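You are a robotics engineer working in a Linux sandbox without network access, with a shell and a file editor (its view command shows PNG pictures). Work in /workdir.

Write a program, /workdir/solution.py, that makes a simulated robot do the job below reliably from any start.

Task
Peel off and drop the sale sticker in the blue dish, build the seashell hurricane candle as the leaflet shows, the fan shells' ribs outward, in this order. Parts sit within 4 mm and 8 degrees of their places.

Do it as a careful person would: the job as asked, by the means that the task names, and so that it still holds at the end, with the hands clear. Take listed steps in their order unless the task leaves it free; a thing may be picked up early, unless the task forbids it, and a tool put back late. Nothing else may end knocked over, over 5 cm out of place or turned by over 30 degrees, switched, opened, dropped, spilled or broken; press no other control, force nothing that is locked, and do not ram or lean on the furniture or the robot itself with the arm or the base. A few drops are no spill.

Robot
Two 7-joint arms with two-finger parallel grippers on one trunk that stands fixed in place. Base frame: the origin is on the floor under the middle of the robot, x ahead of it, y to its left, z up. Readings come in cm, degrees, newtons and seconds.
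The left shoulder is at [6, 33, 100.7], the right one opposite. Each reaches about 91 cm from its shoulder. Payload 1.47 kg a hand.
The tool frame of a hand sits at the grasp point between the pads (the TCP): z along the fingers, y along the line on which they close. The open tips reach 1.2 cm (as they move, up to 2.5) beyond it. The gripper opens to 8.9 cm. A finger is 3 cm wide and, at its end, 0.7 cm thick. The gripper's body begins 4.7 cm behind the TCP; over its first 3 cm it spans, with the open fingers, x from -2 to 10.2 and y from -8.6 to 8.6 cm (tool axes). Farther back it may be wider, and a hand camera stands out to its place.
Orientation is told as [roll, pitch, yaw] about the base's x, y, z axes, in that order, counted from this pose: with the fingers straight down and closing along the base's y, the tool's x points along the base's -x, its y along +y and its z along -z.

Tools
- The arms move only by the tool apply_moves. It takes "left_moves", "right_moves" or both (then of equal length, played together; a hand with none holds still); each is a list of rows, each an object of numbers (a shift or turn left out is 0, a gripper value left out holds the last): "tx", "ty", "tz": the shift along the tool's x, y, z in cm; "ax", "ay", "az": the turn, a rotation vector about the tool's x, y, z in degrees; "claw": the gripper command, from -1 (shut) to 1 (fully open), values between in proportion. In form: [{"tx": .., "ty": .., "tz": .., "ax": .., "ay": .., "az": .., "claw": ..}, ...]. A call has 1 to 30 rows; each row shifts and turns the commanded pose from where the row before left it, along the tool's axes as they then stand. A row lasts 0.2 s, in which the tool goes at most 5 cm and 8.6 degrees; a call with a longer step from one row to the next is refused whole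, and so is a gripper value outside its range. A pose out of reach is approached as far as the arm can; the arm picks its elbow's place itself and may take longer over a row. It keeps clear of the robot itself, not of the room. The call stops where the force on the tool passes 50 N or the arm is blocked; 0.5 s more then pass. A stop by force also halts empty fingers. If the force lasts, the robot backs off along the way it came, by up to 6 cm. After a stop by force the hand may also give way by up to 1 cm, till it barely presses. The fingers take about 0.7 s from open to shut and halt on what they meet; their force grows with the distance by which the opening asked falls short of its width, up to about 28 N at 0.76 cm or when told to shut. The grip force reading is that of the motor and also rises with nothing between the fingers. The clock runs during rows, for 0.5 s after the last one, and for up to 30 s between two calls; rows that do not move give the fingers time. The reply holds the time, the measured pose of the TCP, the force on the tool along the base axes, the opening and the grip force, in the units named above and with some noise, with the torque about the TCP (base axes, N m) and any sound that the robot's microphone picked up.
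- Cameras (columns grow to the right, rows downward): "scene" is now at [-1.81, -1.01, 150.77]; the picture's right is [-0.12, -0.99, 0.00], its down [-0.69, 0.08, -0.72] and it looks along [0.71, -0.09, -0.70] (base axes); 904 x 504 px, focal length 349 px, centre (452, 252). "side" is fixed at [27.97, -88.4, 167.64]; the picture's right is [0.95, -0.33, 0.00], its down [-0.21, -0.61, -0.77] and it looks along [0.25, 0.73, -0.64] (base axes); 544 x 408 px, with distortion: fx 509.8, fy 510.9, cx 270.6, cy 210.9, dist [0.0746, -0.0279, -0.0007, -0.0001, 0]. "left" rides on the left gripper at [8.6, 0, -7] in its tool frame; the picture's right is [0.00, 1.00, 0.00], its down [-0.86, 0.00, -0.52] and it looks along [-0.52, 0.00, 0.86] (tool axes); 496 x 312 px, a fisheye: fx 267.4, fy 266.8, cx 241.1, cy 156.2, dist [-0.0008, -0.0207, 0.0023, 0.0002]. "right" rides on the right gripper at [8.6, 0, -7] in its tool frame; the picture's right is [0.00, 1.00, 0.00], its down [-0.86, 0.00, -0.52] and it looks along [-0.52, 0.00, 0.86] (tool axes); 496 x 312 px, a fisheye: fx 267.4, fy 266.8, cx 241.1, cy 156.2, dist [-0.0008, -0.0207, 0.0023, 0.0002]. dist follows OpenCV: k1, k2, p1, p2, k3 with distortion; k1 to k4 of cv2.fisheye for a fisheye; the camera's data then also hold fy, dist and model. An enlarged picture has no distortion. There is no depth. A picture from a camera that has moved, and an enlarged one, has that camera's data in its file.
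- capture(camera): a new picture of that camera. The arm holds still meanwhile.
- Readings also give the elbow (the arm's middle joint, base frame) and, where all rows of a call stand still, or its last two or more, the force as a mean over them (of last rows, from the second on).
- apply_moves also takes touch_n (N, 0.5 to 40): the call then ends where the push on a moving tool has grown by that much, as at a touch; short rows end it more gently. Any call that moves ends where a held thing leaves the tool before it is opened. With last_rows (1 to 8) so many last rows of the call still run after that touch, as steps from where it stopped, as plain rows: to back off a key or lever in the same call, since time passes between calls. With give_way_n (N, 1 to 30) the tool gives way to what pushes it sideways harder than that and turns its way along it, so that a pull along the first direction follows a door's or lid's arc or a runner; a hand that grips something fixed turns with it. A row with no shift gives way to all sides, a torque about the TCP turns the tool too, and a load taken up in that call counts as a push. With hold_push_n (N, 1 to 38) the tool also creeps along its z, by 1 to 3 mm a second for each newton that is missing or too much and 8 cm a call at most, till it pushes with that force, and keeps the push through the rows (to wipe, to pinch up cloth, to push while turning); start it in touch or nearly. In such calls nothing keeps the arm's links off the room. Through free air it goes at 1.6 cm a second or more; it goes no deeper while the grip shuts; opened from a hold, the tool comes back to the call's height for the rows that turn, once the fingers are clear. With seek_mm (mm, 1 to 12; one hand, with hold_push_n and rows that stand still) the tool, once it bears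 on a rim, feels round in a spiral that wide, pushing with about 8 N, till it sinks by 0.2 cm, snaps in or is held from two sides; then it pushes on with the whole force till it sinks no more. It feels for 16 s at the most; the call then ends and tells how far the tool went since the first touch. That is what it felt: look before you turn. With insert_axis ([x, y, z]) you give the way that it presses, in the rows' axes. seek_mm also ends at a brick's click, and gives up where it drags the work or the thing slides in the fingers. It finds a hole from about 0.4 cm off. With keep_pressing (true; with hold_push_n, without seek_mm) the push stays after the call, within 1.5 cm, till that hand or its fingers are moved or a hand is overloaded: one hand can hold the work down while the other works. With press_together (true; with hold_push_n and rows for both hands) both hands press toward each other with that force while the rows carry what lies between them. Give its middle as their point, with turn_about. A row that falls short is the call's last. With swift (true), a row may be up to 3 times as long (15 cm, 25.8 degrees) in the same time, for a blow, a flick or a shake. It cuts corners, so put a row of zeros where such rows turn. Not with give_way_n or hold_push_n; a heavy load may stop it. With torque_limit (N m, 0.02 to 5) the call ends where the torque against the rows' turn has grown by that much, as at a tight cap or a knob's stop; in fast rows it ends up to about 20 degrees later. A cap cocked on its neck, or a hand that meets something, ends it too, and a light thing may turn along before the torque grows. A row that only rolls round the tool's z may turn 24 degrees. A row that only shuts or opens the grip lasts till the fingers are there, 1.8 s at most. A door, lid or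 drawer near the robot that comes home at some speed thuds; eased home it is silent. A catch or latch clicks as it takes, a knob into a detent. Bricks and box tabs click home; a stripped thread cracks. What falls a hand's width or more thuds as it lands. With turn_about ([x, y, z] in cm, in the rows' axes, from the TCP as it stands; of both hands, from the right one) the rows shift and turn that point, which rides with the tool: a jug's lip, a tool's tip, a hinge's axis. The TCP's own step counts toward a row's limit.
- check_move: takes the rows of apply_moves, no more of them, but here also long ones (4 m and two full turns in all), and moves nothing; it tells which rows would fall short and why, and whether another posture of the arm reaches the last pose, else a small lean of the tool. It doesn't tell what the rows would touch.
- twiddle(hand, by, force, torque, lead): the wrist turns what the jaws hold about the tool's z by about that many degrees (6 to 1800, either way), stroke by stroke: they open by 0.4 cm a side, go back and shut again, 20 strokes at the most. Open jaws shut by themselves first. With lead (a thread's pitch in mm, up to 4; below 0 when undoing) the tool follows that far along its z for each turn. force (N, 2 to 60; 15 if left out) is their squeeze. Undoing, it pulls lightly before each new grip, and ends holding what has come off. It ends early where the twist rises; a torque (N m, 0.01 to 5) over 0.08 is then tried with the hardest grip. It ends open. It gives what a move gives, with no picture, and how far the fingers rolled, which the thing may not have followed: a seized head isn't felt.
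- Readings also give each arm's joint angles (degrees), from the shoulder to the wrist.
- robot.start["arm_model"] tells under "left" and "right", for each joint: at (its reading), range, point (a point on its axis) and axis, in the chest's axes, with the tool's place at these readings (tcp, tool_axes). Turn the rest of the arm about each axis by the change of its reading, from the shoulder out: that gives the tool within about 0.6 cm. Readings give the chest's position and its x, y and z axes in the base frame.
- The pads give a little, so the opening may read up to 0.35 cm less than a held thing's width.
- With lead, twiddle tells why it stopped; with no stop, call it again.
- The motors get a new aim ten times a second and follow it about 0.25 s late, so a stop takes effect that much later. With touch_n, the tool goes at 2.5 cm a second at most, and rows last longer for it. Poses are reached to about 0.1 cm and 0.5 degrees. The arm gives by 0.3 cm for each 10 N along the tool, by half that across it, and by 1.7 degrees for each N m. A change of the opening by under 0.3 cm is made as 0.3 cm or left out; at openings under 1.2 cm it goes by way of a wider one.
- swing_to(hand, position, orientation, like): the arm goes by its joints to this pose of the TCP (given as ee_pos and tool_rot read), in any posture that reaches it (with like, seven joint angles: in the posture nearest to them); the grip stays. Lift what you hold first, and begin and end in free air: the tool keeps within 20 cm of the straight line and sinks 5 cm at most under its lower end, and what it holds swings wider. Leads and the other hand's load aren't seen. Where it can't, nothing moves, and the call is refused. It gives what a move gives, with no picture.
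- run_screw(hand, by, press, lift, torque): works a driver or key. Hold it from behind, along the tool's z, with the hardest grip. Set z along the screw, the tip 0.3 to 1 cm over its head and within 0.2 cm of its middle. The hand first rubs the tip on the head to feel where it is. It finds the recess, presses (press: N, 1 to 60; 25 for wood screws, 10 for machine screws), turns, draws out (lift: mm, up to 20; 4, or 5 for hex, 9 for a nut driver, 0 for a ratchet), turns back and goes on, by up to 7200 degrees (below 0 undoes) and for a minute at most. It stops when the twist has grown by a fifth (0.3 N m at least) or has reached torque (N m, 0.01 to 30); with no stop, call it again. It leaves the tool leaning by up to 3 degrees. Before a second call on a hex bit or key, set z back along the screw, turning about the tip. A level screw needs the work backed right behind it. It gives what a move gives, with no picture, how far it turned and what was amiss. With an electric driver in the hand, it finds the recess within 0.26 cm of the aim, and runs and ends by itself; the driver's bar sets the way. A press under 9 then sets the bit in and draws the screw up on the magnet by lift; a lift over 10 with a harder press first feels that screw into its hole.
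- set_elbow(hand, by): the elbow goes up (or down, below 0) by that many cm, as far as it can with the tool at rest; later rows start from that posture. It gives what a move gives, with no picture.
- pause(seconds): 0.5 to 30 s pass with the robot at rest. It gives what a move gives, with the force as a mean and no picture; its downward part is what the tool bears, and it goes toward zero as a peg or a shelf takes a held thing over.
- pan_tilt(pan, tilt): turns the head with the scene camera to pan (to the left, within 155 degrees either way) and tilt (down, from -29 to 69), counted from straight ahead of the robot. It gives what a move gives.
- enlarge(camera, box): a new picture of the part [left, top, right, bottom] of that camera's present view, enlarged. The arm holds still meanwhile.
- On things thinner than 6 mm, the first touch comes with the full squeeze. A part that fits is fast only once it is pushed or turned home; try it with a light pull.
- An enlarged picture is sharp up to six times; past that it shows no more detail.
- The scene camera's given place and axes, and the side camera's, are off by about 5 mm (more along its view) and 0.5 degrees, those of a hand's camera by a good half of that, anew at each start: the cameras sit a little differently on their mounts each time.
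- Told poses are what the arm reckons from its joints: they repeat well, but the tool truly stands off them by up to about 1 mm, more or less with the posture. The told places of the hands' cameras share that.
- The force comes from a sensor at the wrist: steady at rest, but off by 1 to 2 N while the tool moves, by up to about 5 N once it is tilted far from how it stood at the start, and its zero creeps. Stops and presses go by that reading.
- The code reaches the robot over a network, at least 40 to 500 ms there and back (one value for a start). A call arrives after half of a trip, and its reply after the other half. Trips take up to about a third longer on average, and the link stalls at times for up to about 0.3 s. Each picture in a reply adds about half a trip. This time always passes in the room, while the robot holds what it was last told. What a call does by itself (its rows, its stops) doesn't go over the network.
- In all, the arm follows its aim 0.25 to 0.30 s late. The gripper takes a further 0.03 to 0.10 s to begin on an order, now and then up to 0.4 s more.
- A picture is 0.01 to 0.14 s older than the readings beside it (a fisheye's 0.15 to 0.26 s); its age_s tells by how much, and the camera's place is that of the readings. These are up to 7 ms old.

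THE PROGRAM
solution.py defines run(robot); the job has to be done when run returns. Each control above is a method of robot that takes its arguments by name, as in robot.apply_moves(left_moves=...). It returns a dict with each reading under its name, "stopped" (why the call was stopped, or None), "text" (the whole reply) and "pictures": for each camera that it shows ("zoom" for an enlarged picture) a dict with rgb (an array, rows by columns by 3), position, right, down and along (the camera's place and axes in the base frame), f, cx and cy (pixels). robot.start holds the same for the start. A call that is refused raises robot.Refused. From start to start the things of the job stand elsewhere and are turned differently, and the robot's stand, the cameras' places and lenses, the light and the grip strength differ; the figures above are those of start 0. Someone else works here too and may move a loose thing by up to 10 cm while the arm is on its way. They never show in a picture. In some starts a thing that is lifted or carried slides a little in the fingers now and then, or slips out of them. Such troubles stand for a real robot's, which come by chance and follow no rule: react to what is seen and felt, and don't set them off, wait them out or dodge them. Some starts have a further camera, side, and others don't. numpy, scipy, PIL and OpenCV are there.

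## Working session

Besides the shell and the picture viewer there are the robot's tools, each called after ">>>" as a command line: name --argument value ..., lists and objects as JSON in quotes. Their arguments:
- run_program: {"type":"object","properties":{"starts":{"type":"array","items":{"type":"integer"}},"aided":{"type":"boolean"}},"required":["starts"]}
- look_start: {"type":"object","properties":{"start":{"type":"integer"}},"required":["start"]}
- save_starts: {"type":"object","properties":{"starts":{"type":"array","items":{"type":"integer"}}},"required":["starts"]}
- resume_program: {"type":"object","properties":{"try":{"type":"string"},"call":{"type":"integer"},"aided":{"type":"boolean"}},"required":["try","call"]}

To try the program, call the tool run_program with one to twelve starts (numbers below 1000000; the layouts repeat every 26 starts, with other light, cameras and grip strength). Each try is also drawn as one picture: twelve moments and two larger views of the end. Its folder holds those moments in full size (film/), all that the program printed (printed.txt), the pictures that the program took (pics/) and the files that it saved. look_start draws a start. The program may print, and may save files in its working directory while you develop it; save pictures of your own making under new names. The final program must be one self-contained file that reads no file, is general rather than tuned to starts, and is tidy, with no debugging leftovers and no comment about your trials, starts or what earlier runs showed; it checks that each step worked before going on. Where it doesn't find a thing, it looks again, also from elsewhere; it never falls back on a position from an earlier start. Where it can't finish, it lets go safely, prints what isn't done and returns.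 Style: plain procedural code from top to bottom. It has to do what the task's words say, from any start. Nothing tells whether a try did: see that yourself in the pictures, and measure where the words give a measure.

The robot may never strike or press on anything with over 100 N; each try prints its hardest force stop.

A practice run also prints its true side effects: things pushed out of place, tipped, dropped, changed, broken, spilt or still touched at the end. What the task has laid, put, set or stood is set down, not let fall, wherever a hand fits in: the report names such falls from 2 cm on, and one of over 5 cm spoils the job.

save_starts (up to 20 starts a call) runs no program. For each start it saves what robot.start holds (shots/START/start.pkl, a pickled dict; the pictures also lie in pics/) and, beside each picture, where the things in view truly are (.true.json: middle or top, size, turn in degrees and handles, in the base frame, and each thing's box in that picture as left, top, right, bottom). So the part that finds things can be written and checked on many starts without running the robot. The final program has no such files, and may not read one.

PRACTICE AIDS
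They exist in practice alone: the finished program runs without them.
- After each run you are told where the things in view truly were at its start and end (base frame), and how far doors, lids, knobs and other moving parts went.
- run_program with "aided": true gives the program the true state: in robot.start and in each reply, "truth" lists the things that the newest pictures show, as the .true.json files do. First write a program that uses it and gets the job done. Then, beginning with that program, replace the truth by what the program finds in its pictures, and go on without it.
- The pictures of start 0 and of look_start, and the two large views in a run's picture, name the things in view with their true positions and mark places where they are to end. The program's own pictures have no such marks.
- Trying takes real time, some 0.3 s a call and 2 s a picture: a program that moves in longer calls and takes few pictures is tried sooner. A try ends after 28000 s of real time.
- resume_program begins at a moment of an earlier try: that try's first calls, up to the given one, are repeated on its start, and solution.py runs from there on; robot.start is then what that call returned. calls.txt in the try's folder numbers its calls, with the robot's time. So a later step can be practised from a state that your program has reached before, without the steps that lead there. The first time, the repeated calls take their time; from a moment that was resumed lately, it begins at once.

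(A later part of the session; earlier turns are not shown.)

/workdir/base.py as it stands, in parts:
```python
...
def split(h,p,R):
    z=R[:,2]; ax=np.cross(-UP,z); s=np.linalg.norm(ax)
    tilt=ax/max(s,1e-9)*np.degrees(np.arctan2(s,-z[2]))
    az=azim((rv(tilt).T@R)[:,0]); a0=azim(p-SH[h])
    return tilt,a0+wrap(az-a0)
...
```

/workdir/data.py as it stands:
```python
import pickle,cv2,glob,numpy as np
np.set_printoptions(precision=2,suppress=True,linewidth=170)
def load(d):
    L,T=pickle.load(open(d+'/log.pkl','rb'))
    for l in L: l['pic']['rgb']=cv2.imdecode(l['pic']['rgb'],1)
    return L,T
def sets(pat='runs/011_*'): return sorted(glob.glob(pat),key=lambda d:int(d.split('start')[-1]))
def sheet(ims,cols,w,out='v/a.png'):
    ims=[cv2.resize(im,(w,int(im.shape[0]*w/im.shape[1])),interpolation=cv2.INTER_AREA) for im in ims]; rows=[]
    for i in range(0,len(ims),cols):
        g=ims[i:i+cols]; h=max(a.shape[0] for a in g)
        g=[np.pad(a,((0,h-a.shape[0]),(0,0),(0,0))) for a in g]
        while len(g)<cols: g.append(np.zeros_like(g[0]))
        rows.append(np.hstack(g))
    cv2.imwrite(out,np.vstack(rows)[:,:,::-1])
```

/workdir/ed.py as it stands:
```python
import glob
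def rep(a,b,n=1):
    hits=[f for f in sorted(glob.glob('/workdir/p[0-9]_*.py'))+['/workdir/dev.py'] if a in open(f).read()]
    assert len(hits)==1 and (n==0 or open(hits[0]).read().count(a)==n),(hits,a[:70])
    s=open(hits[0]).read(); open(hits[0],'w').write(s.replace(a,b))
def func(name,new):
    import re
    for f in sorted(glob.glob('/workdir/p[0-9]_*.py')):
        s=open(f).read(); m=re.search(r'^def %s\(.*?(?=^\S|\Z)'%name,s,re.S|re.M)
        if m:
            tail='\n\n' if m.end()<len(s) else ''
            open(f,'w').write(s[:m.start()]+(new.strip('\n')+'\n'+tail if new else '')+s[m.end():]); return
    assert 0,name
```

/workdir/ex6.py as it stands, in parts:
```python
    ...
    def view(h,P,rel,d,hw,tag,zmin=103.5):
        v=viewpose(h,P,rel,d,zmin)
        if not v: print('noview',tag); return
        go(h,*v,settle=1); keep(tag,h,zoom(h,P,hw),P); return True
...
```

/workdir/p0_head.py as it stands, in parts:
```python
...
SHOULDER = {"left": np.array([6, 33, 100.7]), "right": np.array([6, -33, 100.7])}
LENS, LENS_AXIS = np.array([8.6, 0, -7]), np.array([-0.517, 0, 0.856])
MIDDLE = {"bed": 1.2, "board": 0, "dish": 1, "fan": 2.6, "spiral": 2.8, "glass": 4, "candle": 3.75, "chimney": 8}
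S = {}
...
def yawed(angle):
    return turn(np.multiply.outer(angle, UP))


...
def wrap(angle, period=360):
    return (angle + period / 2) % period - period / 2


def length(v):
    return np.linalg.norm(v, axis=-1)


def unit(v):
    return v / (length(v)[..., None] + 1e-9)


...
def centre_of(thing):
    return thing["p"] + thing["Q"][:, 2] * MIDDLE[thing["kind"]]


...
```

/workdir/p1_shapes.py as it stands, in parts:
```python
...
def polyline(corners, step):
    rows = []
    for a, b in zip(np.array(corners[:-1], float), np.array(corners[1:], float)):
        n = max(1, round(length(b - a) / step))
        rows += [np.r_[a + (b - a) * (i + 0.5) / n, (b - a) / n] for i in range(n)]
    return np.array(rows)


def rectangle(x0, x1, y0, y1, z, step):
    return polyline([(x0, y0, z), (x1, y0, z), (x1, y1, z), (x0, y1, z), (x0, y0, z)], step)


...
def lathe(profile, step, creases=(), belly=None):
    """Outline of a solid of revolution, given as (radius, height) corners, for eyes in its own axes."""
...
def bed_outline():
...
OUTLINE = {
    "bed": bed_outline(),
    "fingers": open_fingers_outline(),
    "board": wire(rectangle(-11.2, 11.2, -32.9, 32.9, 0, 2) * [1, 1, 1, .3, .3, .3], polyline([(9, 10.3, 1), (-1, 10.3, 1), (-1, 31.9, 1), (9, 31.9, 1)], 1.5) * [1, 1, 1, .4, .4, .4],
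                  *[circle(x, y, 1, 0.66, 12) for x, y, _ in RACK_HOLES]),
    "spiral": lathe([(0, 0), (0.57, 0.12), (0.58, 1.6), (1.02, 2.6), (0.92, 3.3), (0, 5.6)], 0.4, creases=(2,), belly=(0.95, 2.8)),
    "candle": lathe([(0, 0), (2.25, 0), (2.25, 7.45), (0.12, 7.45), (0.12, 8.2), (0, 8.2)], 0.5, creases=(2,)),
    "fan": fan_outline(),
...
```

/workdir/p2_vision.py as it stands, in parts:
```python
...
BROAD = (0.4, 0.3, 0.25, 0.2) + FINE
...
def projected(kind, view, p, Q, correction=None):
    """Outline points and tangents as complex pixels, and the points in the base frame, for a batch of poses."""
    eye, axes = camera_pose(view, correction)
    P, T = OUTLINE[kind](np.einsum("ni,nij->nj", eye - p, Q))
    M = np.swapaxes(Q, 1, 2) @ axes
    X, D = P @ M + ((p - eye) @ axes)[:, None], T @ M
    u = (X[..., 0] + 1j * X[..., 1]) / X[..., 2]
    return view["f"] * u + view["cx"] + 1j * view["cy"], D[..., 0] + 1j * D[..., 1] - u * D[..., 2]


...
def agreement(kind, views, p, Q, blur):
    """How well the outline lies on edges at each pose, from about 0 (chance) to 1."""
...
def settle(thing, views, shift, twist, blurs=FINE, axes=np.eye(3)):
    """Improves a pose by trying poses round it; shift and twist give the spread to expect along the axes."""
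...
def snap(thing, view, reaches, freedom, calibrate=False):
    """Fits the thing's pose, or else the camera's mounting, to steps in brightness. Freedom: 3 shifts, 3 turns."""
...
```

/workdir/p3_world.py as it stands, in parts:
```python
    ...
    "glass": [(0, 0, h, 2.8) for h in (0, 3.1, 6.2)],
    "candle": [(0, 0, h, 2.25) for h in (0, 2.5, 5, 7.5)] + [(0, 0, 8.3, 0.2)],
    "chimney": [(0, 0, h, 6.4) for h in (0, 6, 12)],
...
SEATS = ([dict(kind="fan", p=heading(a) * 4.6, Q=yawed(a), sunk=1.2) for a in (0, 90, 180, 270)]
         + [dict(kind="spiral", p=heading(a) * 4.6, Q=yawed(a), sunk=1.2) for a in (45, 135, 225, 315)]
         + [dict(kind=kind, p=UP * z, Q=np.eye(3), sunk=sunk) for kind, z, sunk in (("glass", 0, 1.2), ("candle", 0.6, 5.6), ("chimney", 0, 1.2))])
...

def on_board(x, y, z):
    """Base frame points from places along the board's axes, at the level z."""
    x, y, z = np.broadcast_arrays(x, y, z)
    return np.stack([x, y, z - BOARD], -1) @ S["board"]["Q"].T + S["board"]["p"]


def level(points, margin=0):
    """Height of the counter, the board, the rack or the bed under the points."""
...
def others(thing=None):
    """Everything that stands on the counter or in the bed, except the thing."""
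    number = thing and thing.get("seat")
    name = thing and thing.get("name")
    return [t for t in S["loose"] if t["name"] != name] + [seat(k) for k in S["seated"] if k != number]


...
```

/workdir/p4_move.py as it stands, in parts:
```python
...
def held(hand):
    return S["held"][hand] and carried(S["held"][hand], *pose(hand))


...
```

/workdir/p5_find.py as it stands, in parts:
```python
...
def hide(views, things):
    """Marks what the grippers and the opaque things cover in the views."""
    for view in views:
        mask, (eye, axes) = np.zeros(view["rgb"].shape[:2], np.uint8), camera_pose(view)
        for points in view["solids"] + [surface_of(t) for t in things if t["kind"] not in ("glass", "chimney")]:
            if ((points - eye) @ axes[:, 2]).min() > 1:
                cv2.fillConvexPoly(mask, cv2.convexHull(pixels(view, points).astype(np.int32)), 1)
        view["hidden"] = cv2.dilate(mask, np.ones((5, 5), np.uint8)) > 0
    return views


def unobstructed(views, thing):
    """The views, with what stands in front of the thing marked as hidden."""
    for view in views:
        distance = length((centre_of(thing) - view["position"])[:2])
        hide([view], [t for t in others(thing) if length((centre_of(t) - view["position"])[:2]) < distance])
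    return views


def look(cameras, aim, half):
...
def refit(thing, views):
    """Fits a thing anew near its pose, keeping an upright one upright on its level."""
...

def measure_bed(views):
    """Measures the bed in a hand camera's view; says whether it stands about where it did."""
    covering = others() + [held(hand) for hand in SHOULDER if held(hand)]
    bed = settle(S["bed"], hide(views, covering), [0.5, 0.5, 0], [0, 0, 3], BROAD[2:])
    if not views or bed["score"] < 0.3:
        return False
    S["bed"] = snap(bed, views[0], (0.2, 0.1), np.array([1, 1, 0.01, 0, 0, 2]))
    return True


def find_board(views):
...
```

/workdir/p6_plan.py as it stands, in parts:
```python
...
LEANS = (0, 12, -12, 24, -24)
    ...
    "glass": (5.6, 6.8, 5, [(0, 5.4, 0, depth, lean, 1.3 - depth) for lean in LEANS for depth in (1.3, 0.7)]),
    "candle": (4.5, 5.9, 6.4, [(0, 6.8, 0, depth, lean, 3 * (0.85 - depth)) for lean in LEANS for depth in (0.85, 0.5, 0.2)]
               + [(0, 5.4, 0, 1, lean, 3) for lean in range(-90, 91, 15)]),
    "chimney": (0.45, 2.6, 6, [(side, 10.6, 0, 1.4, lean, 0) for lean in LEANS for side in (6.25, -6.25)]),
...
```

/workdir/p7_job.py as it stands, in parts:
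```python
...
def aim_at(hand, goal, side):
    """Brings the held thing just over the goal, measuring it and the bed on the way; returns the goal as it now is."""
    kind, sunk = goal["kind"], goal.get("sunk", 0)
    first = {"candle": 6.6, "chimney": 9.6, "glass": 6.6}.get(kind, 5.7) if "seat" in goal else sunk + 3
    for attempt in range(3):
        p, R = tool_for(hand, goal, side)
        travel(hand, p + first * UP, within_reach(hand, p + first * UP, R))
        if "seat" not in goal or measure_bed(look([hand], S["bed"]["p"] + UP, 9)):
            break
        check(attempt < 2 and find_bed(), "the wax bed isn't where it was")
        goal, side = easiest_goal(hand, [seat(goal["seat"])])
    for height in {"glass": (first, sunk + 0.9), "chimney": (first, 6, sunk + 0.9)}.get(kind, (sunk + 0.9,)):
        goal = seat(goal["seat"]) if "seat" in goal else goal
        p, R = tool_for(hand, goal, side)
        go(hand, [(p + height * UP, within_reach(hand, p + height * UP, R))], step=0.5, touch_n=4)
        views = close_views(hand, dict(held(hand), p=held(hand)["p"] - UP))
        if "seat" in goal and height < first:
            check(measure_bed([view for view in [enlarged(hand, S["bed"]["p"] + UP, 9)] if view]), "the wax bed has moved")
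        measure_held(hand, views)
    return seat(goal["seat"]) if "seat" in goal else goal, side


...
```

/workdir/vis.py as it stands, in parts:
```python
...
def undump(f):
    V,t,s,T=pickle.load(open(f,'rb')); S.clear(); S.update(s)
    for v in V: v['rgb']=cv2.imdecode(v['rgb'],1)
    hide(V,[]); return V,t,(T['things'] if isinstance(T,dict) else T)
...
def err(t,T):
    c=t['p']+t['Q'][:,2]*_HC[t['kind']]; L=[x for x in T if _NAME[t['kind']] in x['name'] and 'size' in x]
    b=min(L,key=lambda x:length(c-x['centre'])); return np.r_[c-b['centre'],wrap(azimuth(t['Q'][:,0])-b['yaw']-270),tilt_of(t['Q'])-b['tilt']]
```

View /workdir/v/a.png

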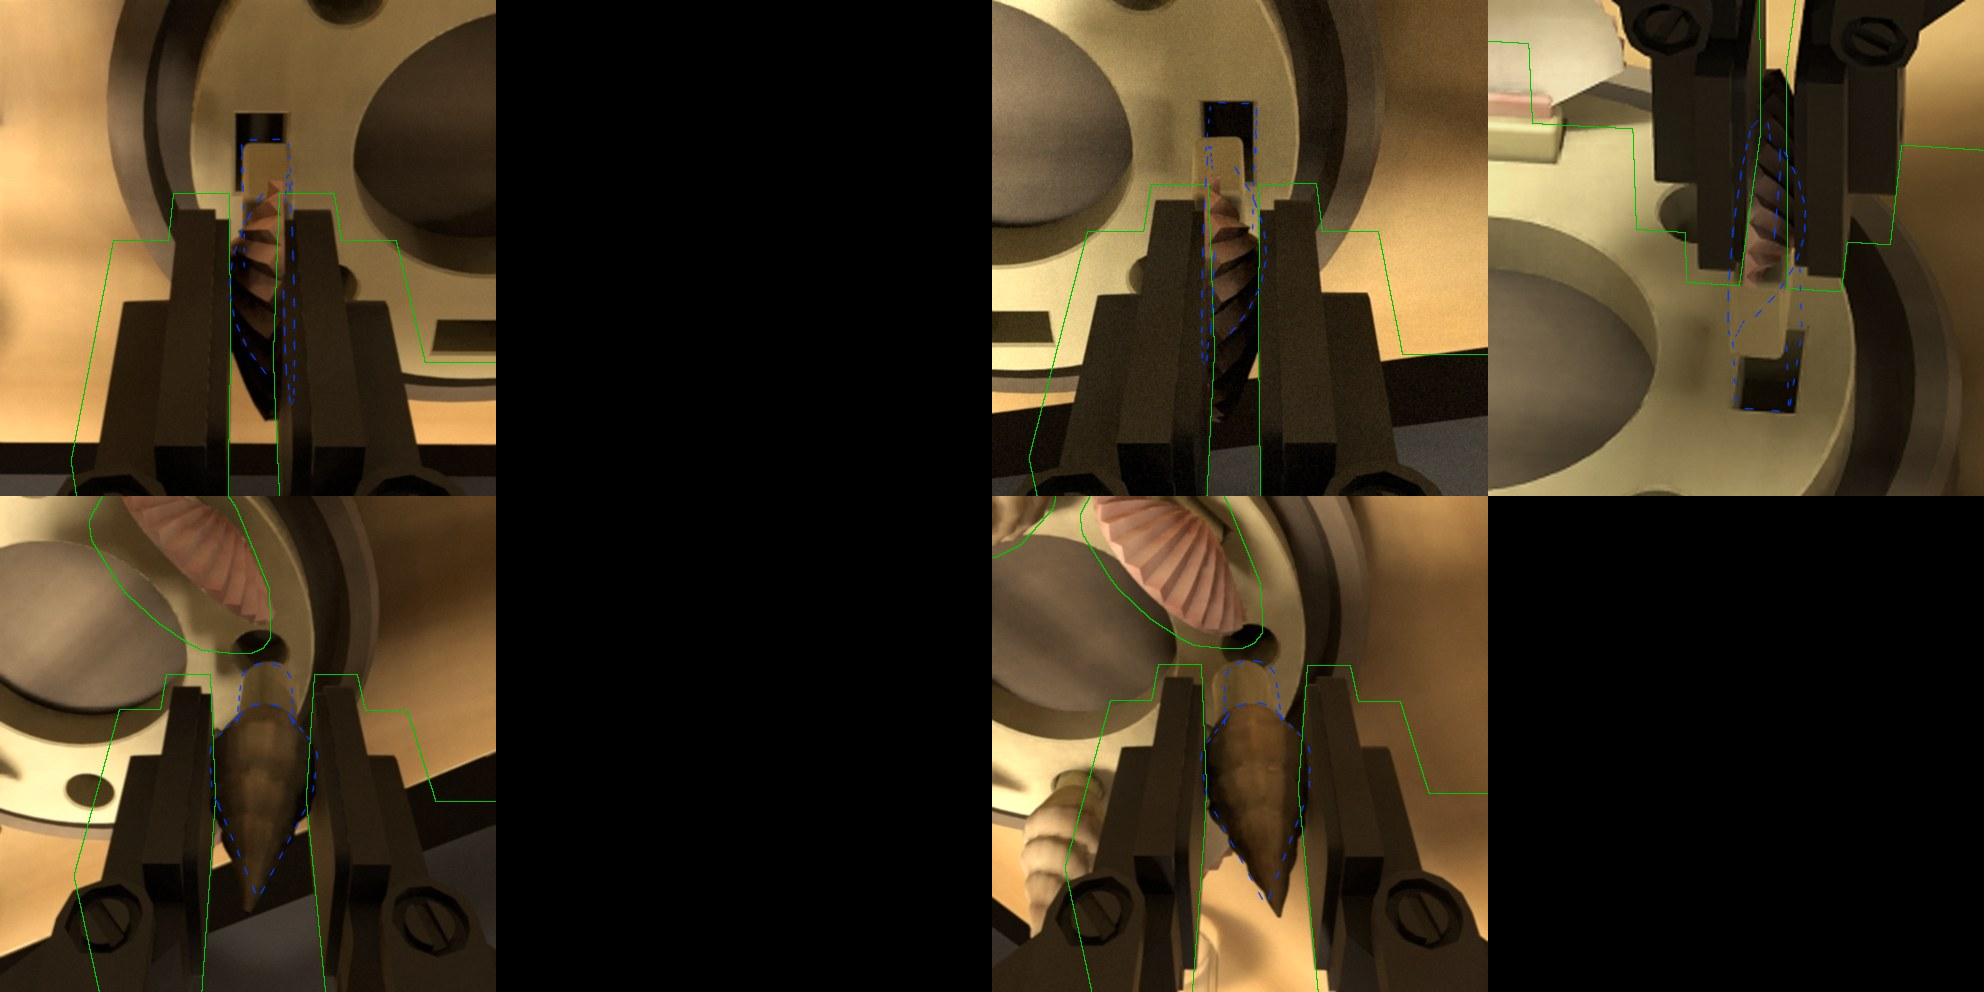

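View /workdir/runs/018_start3/film.png

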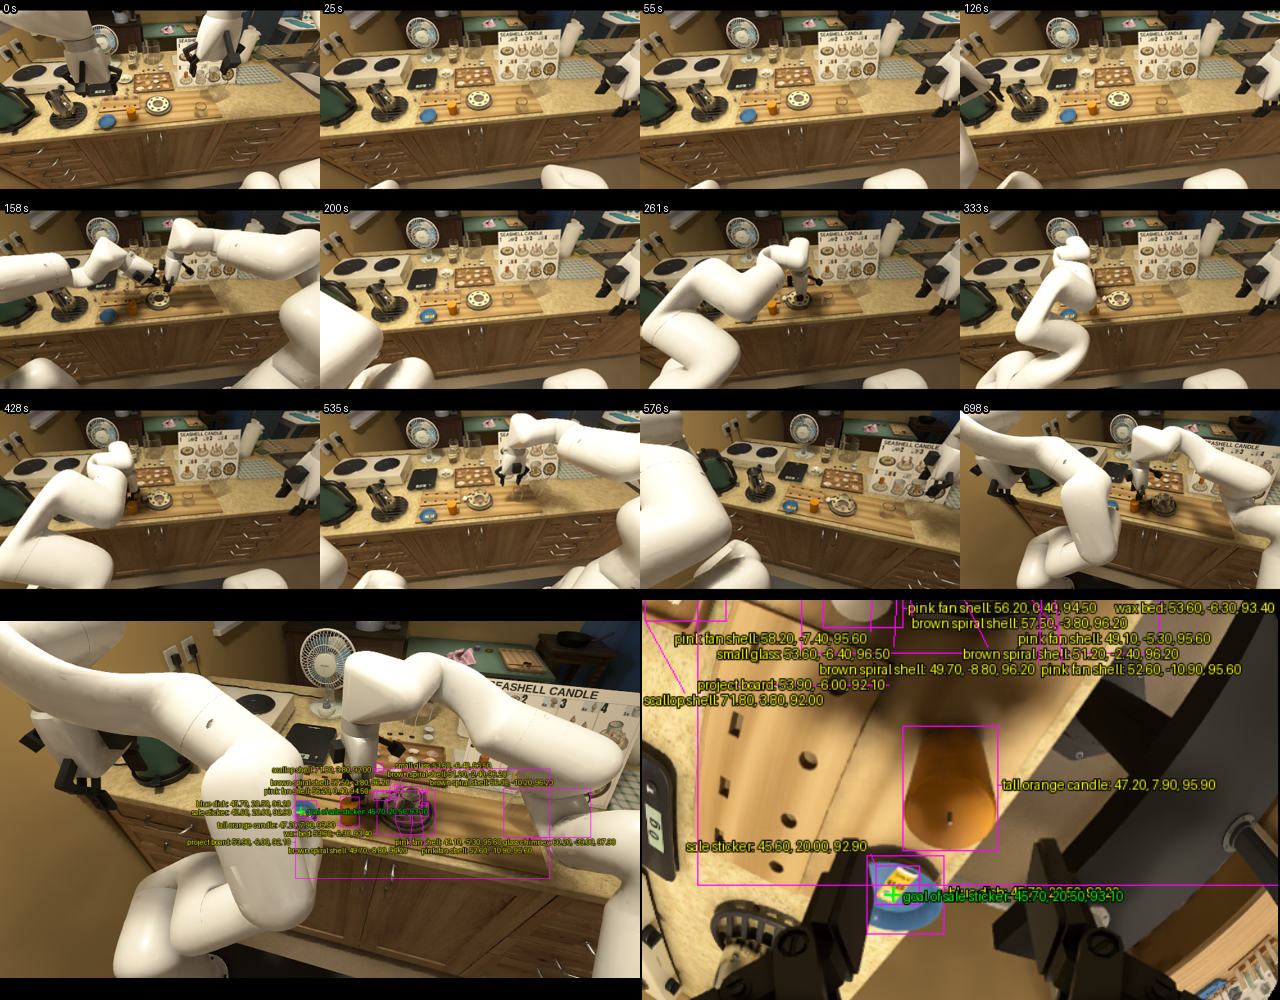

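```bash
cd /workdir && python - <<'E'
from ed import *
rep('''    M = np.swapaxes(Q, 1, 2) @ axes
''','''    if view["floor"]:
        T = T * (P @ Q[:, 2, :, None] + p[:, 2, None, None] > view["floor"])
    M = np.swapaxes(Q, 1, 2) @ axes
''')
rep('''        view["hidden"] = cv2.dilate(mask, np.ones((5, 5), np.uint8)) > 0
''','''        view.update(hidden=cv2.dilate(mask, np.ones((5, 5), np.uint8)) > 0, floor=0)
''')
rep('''    """The views, with what stands in front of the thing marked as hidden."""''','''    """The views, with what stands in front of the thing marked as hidden, and so the part of a peg that is sunk."""''')
rep('''if length((centre_of(t) - view["position"])[:2]) < distance])
''','''if length((centre_of(t) - view["position"])[:2]) < distance])
        if thing["kind"] in ("fan", "spiral") and level(thing["p"]) - thing["p"][2] > 0.7:
            view["floor"] = level(thing["p"])
''')
E
cat > t12.py <<'E'
from vis import *
def fan_outline(top=0,collar=0,ends=0):
    half = [(0.8, 1.96), (1.75, 2.6), (1.89, 2.95), (1.68, 3.63), (0.95, 4.19), (0, 4.35)]
    rim = polyline([(-0.28, y, h) for y, h in half + [(-y, h) for y, h in half[-2::-1]]], 0.3)
    bulge = polyline([(0.6 - 0.18 * y * y, y, 3) for y in np.linspace(-1.75, 1.75, 7)], 0.3)
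    posts = [polyline([(x, y, 0), (x, y, 1.6)], 0.4) for x in (-0.4, 0.4) for y in (-0.8, 0.8)]
    peg = np.vstack(posts + [rectangle(-0.4, 0.4, -0.8, 0.8, 0, 0.4), rectangle(-0.4, 0.4, -0.8, 0.8, 1.58, 0.4)*[1,1,1,top,top,top],rectangle(-0.46, 0.46, -0.86, 0.86, 1.01, 0.3)*[1,1,1,collar,collar,collar]])
    E=np.vstack([polyline([(-.28,y,h),(0,y,h)],.1) for y,h in ((1.87,2.7),(-1.87,2.7),(1.45,3.85),(-1.45,3.85))])
    rows, outward = np.vstack([rim, bulge, peg,E]), unit(np.cross(rim[:, 3:], [1, 0, 0]))
    def outline(eye):
        v = unit(eye - [0, 0, 2.6])
        points = np.repeat(rows[None, :, :3], len(v), 0)
        points[:, :len(rim), 0] += 0.3 * np.clip(-10 * (v @ outward.T) * v[:, :1], 0, 1)
        in_front = (peg[:, 0] * v[:, :1] > 0) & (abs(peg[:, 0]) > 0.39) | (peg[:, 1] * v[:, 1:2] > 0) & (abs(peg[:, 1]) > 0.79)
        edge=np.clip(1.3 - 2.5 * abs(v[:, :1]), 0, 1)
        weight = np.hstack([np.ones((len(v), len(rim))), np.repeat(edge, len(bulge), 1), 0.6 * in_front, ends*edge*((E[:,1]*v[:,1:2]>0)==(E[:,2]<3))])
        return points, rows[:, 3:] * weight[..., None]
    return outline
cases=[]
for f in sorted(glob.glob('runs/018_start[0356]/*_sight.pkl')):
    V,t,T=undump(f)
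    if t['kind']=='fan' and t['p'][2]<92.5:
        e=err(t,T); t=dict(t,p=t['p']-e[:3]*[1,1,0]+[0,.2*(-1)**len(cases),0]); cases.append((V[:1],t,T,dict(S)))
print(len(cases))
for par in [(0,0,0),(1,0,0),(0,2,0),(0,0,2),(0,2,2),(1,2,2)]:
    OUTLINE['fan']=fan_outline(*par); o=[]
    for V,t,T,s in cases:
        S.update(s); r=refit(t,V); o.append(np.r_[r['score'],err(r,T)[[0,1,3]]])
    o=np.array(o); print(par,'score',o[:,0].mean().round(2),o[:,0].min().round(2),'rms',np.sqrt((o[:,1:]**2).mean(0)),'max',abs(o[:,1:]).max(0))
E
python t12.py
```

```text
39
(0, 0, 0) score 0.74 0.5 rms [0.05 0.11 2.73] max [0.15 0.3  6.32]
(1, 0, 0) score 0.7 0.47 rms [0.06 0.11 2.97] max [0.19 0.29 6.87]
(0, 2, 0) score 0.71 0.5 rms [0.06 0.1  2.99] max [0.18 0.28 6.8 ]
(0, 0, 2) score 0.69 0.46 rms [0.05 0.1  2.47] max [0.12 0.24 5.79]
(0, 2, 2) score 0.67 0.47 rms [0.05 0.09 2.79] max [0.13 0.25 6.1 ]
(1, 2, 2) score 0.65 0.47 rms [0.06 0.09 2.82] max [0.14 0.25 6.1 ]
```

```bash
cd /workdir && cat > sh.py <<'E'
import cv2,numpy as np,sys,glob
run=sys.argv[1]; tiles=[]
for a in sys.argv[2:]:
    s,n=a.split('/'); im=cv2.imread(glob.glob('runs/%s_start%s/d%03d_*.jpg'%(run,s,int(n)))[0])
    for x in range(0,im.shape[1],496):
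        t=im[:,x:x+496]; t=np.pad(t,((0,0),(0,496-t.shape[1]),(0,0))); cv2.putText(t,a,(5,18),0,.6,(255,255,255),2); tiles.append(t)
c=3 if len(tiles)>4 else 2
while len(tiles)%c: tiles.append(0*tiles[0])
im=np.vstack([np.hstack(tiles[i:i+c]) for i in range(0,len(tiles),c)])
cv2.imwrite('v/a.png',cv2.resize(im,None,fx=.85,fy=.85,interpolation=cv2.INTER_AREA) if c==3 else im)
E
python sh.py 018 0/67 0/83 0/93 0/79 0/80 0/84
```

```text
(no output)
```

View /workdir/v/a.png

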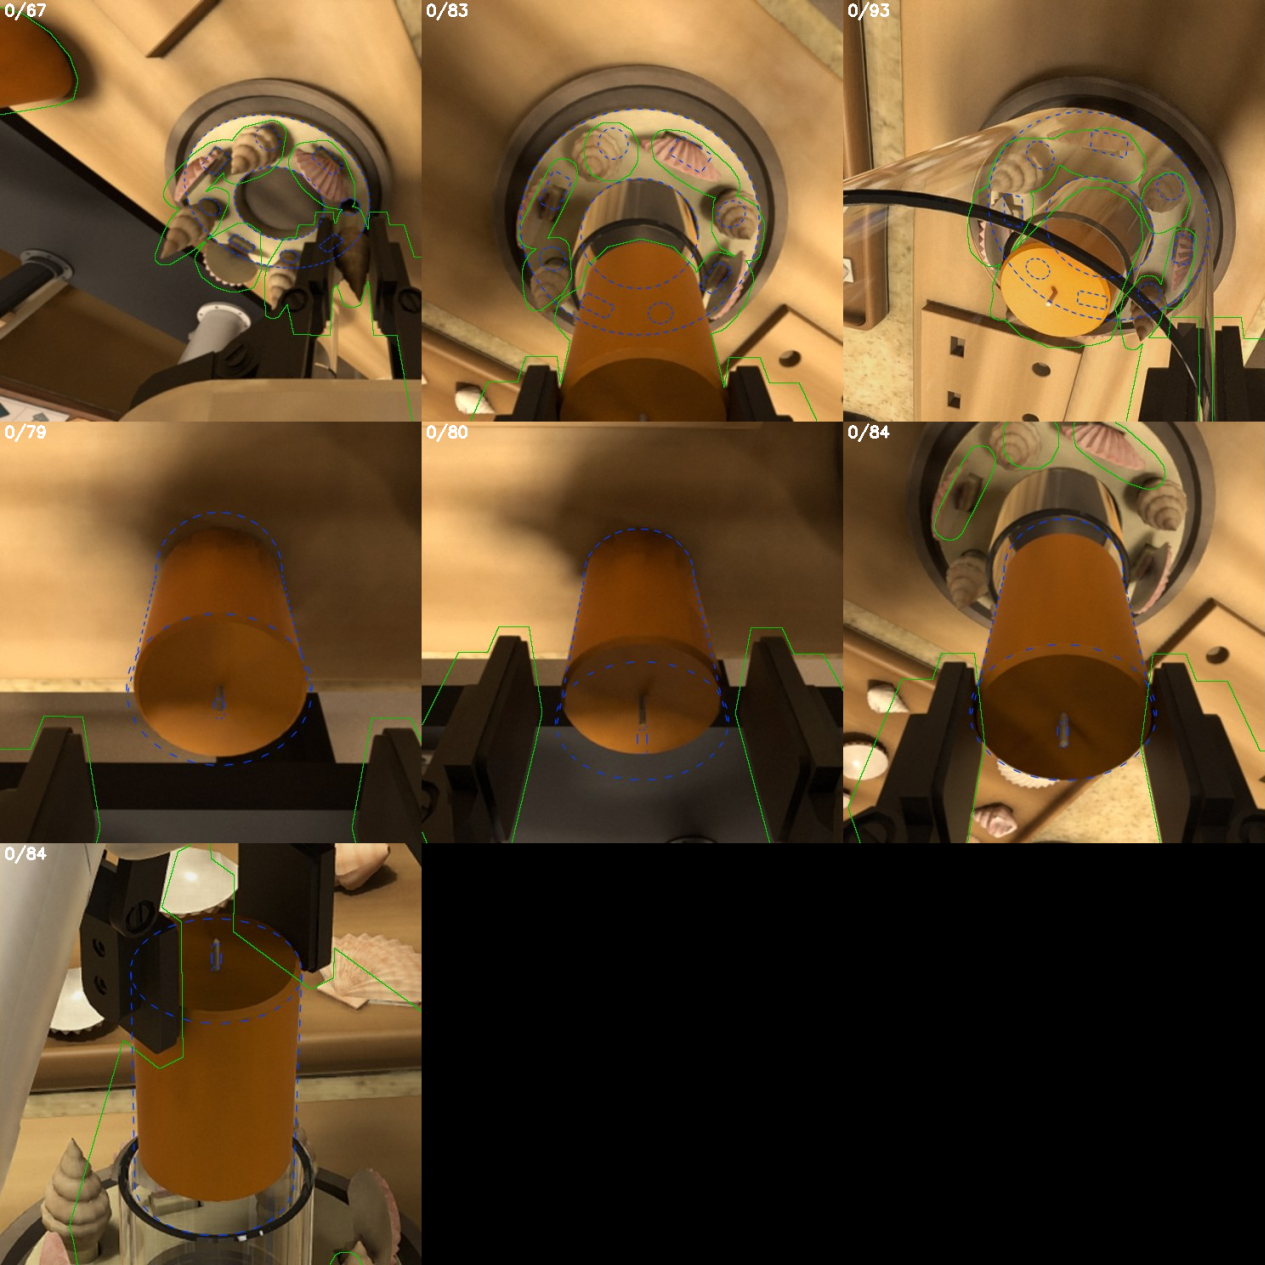

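```bash
cd /workdir && cat > t13.py <<'E'
from vis import *
cases=[]
for f in sorted(glob.glob('runs/018_start[03]/*_sight.pkl')+glob.glob('runs/018_start[0356]/d00?_area.pkl')):
    V,t,T=undump(f)
    if 'area' in f:
        if t[0][1]<-5: continue
        c=[x for x in T if 'candle' in x['name'] and 'size' in x]
        t=dict(kind='candle',p=np.r_[c[0]['centre'][:2],92.2],Q=np.eye(3))
    if t['kind']=='candle': cases.append((V,t,T,dict(S)))
print(len(cases),[x for x in T if 'candle' in x['name']][:1])
for r,h,b,w in [(2.25,7.45,0.01,8.2),(2.25,6.8,.01,7.5),(2.25,6.8,.15,7.5),(2.22,6.8,.15,7.5),(2.2,6.8,.15,7.5),(2.22,6.7,.15,7.5),(2.22,6.9,.15,7.5),(2.22,7,.15,7.5),(2.22,6.8,.25,7.5),(2.22,6.9,.25,7.5),(2.22,7,.25,7.5),(2.22,7.1,.25,7.5)]:
    OUTLINE['candle']=lathe([(0, 0), (r, 0), (r, h-b),(r-b,h), (0.08, h), (0.08, w), (0, w)], 0.5, creases=(3,)); o=[]
    for V,t,T,s in cases:
        S.update(s); x=settle(t,V,[.25,.25,0],[0,0,0]); o.append(np.r_[x['score'],err(x,T)[[0,1]]])
    o=np.array(o); print(r,h,b,'score',o[:,0],'rms',np.sqrt((o[:,1:]**2).mean(0)))
E
python t13.py
```

```text
9 [{'name': 'tall orange candle', 'centre': [46.8, 13.0, 95.9], 'size': [4.5, 4.5, 7.5], 'yaw': -90.0, 'tilt': 0, 'foot_top_z': [92.2, 99.7]}]
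2.25 7.45 0.01 score [0.67 0.42 0.33 0.35 0.7  0.35 0.39 0.59 0.6 ] rms [0.38 0.31]
2.25 6.8 0.01 score [0.85 0.8  0.79 0.73 0.84 0.73 0.69 0.86 0.86] rms [0.05 0.05]
2.25 6.8 0.15 score [0.83 0.78 0.88 0.86 0.82 0.78 0.73 0.84 0.86] rms [0.08 0.05]
2.22 6.8 0.15 score [0.83 0.77 0.88 0.86 0.81 0.77 0.73 0.83 0.87] rms [0.07 0.04]
2.2 6.8 0.15 score [0.82 0.75 0.87 0.85 0.8  0.76 0.73 0.82 0.86] rms [0.07 0.04]
2.22 6.7 0.15 score [0.81 0.76 0.88 0.86 0.77 0.78 0.74 0.81 0.86] rms [0.11 0.05]
2.22 6.9 0.15 score [0.84 0.76 0.84 0.81 0.83 0.76 0.72 0.84 0.86] rms [0.06 0.05]
2.22 7 0.15 score [0.84 0.73 0.79 0.77 0.83 0.75 0.69 0.84 0.84] rms [0.08 0.07]
2.22 6.8 0.25 score [0.77 0.7  0.75 0.73 0.77 0.68 0.71 0.75 0.82] rms [0.13 0.07]
2.22 6.9 0.25 score [0.77 0.72 0.71 0.74 0.78 0.68 0.7  0.77 0.81] rms [0.07 0.06]
2.22 7 0.25 score [0.79 0.72 0.72 0.7  0.78 0.67 0.64 0.78 0.79] rms [0.09 0.04]
2.22 7.1 0.25 score [0.79 0.69 0.71 0.71 0.76 0.65 0.64 0.76 0.76] rms [0.15 0.12]
```

```bash
cd /workdir && python - <<'E'
from ed import *
rep('''lathe([(0, 0), (2.25, 0), (2.25, 7.45), (0.12, 7.45), (0.12, 8.2), (0, 8.2)], 0.5, creases=(2,))''','''lathe([(0, 0), (2.25, 0), (2.25, 6.72), (2.12, 6.85), (0.08, 6.85), (0.08, 7.5), (0, 7.5)], 0.5, creases=(3,))''')
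rep('''[(0, 0, h, 2.25) for h in (0, 2.5, 5, 7.5)] + [(0, 0, 8.3, 0.2)]''','''[(0, 0, h, 2.25) for h in (0, 2.3, 4.6, 6.9)] + [(0, 0, 7.6, 0.2)]''')
rep('''    "candle": (4.5, 5.9, 6.4, [(0, 6.8, 0, depth, lean, 3 * (0.85 - depth)) for lean in LEANS for depth in (0.85, 0.5, 0.2)]
               + [(0, 5.4, 0, 1, lean, 3) for lean in range(-90, 91, 15)]),''','''    "candle": (4.5, 5.9, 5.4, [(0, 5.6, 0, depth, lean, 3 * (0.9 - depth)) for lean in LEANS for depth in (0.9, 0.5, 0.2)]
               + [(0, 5, 0, 1, lean, 3) for lean in range(-90, 91, 15)]),''')
rep('''MIDDLE = {"bed": 1.2, "board"''','''MIDDLE = {"bed": 1.2, "laden bed": 1.2, "board"''')
rep('''    if view["floor"]:
        T = T * (P @ Q[:, 2, :, None] + p[:, 2, None, None] > view["floor"])
''','''    if view["band"]:
        z = P @ Q[:, 2, :, None] + p[:, 2, None, None]
        T = T * (z > view["band"][0]) * (z < view["band"][1])
''')
rep("> 0, floor=0)","> 0, band=None)")
rep('''            view["floor"] = level(thing["p"])''','''            view["band"] = level(thing["p"]), np.inf''')
rep('''def on_board(x, y, z):''','''def laden_bed_outline(eye):
    """The outline of the bed with its base, and with the shells and the glass that have been set in it."""
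    parts = [[np.repeat(a, len(eye), 0) for a in OUTLINE["bed"](eye)], OUTLINE["base"](eye)]
    for place in [SEATS[k] for k in S["seated"] if k < 9]:
        P, T = OUTLINE[place["kind"]]((eye - place["p"]) @ place["Q"])
        parts.append((P @ place["Q"].T + place["p"], T @ place["Q"].T * (P[..., 2:] > 1.2)))
    return [np.concatenate(a, 1) for a in zip(*parts)]


OUTLINE["laden bed"] = laden_bed_outline


def on_board(x, y, z):''')
rep('''    "bed": bed_outline(),
''','''    "bed": bed_outline(),
    "base": lathe([(0, -1.2), (7.5, -1.2), (7.5, 1.1), (0, 1.1)], 0.8, creases=(2,)),
''')
func('measure_bed','''def measure_bed(views):
    """Measures the bed in a hand camera's view; says whether it stands about where it did."""
    in_hand = [held(hand) for hand in SHOULDER if held(hand)]
    bed = settle(dict(S["bed"], kind="laden bed"), hide(views, S["loose"] + in_hand), [0.5, 0.5, 0], [0, 0, 3], BROAD[2:])
    if bed["score"] < 0.25:
        return False
    twist = 2 if len(S["seated"]) < 6 else 0.2
    S["bed"] = snap(dict(bed, kind="bed"), hide(views, others() + in_hand)[0], (0.15, 0.1), np.array([1, 1, 0.01, 0, 0, twist]))
    return True
''')
E
cat > t14.py <<'E'
from vis import *
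cases=[]
for f in sorted(glob.glob('runs/018_start[03]/*_bed.pkl'))[::4]+['runs/018_start0/d0%d_bed.pkl'%n for n in(83,89,91,93,95)]:
    V,t,T=undump(f); cases.append((V,t,T,dict(S)))
print([len(c[3]['seated']) for c in cases])
for r,lo,hi in [(7.5,-1.2,1.1),(7.5,-1.2,.9),(7.5,-1.2,.6),(7.5,-1.2,.3),(7.4,-1.2,.6),(7.5,-1.2,1.3)]:
    OUTLINE['base']=lathe([(0, lo), (r, lo), (r, hi), (0, hi)], 0.8, creases=(2,)); o=[]
    for V,t,T,s in cases:
        S.update(s); o.append(agreement('base',hide(V,[]),S['bed']['p'][None],S['bed']['Q'][None],.04)[0])
    print(r,lo,hi,np.mean(o).round(2))
E
python t14.py
```

```text
[0, 1, 2, 4, 5, 6, 8, 9, 10, 0, 1, 3, 4, 5, 7, 8, 9, 10, 10, 10, 11]
7.5 -1.2 1.1 0.35
7.5 -1.2 0.9 0.39
7.5 -1.2 0.6 0.55
7.5 -1.2 0.3 0.58
7.4 -1.2 0.6 0.49
7.5 -1.2 1.3 0.32
```

```bash
cd /workdir && python - <<'E'
s=open('t14.py').read()
s=s.replace("[(7.5,-1.2,1.1),(7.5,-1.2,.9),(7.5,-1.2,.6),(7.5,-1.2,.3),(7.4,-1.2,.6),(7.5,-1.2,1.3)]","[(7.5,-1.2,.4),(7.5,-1.2,.5),(7.56,-1.2,.4),(7.6,-1.2,.4),(7.5,-1.1,.4),(7.5,-1.2,0),(7.52,-1.2,.45)]")
s+='''
for V,t,T,s in cases:
    S.update(s); S['bed']=dict(t,p=t['p']+[.3,-.2,0],Q=t['Q']@yawed(2)); t0=time.time()
    in_hand=[held(h) for h in SHOULDER if held(h)]
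    b=settle(dict(S["bed"], kind="laden bed"), hide(V, S["loose"] + in_hand), [0.5, 0.5, 0], [0, 0, 3], BROAD[2:]); t1=time.time()-t0
    far=settle(dict(S["bed"], kind="laden bed",p=t['p']+[3,2,0]), V, [0.5, 0.5, 0], [0, 0, 3], BROAD[2:])
    measure_bed(V); e=err(dict(b,kind='bed'),T); e2=err(S['bed'],T)
    print(len(S['seated']),'%.2f far %.2f'%(b['score'],far['score']),e[:2],round(wrap(e[3],90),1),'snap',e2[:2],round(wrap(e2[3],90),1),'%.1fs'%t1)
'''
open('t14.py','w').write(s)
E
python t14.py
```

```text
[0, 1, 2, 4, 5, 6, 8, 9, 10, 0, 1, 3, 4, 5, 7, 8, 9, 10, 10, 10, 11]
7.5 -1.2 0.4 0.59
7.5 -1.2 0.5 0.57
7.56 -1.2 0.4 0.53
7.6 -1.2 0.4 0.47
7.5 -1.1 0.4 0.59
7.5 -1.2 0 0.52
7.52 -1.2 0.45 0.57
0 0.88 far 0.19 [ 0.2  -0.04] -0.1 snap [ 0.18 -0.02] -0.1 0.1s
1 0.75 far 0.23 [-0.04  0.02] -0.0 snap [-0.04  0.01] -0.2 0.2s
2 0.67 far 0.12 [-0.04  0.05] 0.4 snap [-0.02  0.04] 0.3 0.2s
4 0.64 far 0.18 [0.06 0.01] 0.1 snap [0.03 0.02] 0.5 0.2s
5 0.58 far 0.15 [-0.07  0.05] 0.3 snap [-0.08  0.02] 0.5 0.3s
6 0.49 far 0.15 [-0.01 -0.  ] 1.0 snap [-0.03 -0.01] 0.9 0.3s
8 0.55 far 0.16 [-0.    0.03] -0.6 snap [ 0.02 -0.  ] -0.6 0.4s
9 0.53 far 0.20 [ 0.03 -0.01] 0.4 snap [0.02 0.  ] 0.4 0.4s
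10 0.37 far 0.14 [ 0.13 -0.07] -1.0 snap [ 0.13 -0.04] -1.0 0.4s
0 0.83 far 0.19 [-0.02 -0.19] -0.2 snap [-0.03 -0.2 ] -0.4 0.1s
1 0.71 far 0.22 [-0.06 -0.11] 0.3 snap [-0.04 -0.14] -0.1 0.1s
3 0.70 far 0.18 [ 0.01 -0.18] -0.1 snap [-0.02 -0.16] -0.5 0.2s
4 0.60 far 0.11 [-0.04 -0.25] 0.1 snap [-0.03 -0.24] -0.2 0.2s
5 0.52 far 0.22 [-0.03 -0.16] 0.1 snap [-0.04 -0.14] -0.2 0.3s
7 0.57 far 0.11 [-0.11 -0.13] -0.8 snap [-0.1  -0.16] -0.7 0.3s
8 0.58 far 0.10 [ 0.1  -0.03] -0.0 snap [ 0.09 -0.  ] -0.0 0.4s
9 0.53 far 0.20 [ 0.01 -0.03] -0.4 snap [0.01 0.  ] -0.4 0.4s
10 0.44 far 0.20 [ 0.15 -0.06] -0.7 snap [ 0.16 -0.04] -0.7 0.4s
10 0.37 far 0.14 [ 0.13 -0.07] -1.0 snap [ 0.13 -0.04] -1.0 0.4s
10 0.28 far 0.12 [ 0.08 -0.08] -0.7 snap [-0.01 -0.17] -0.7 0.4s
11 0.32 far 0.15 [ 0.15 -0.02] 0.1 snap [ 0.1  -0.05] 0.1 0.4s
```

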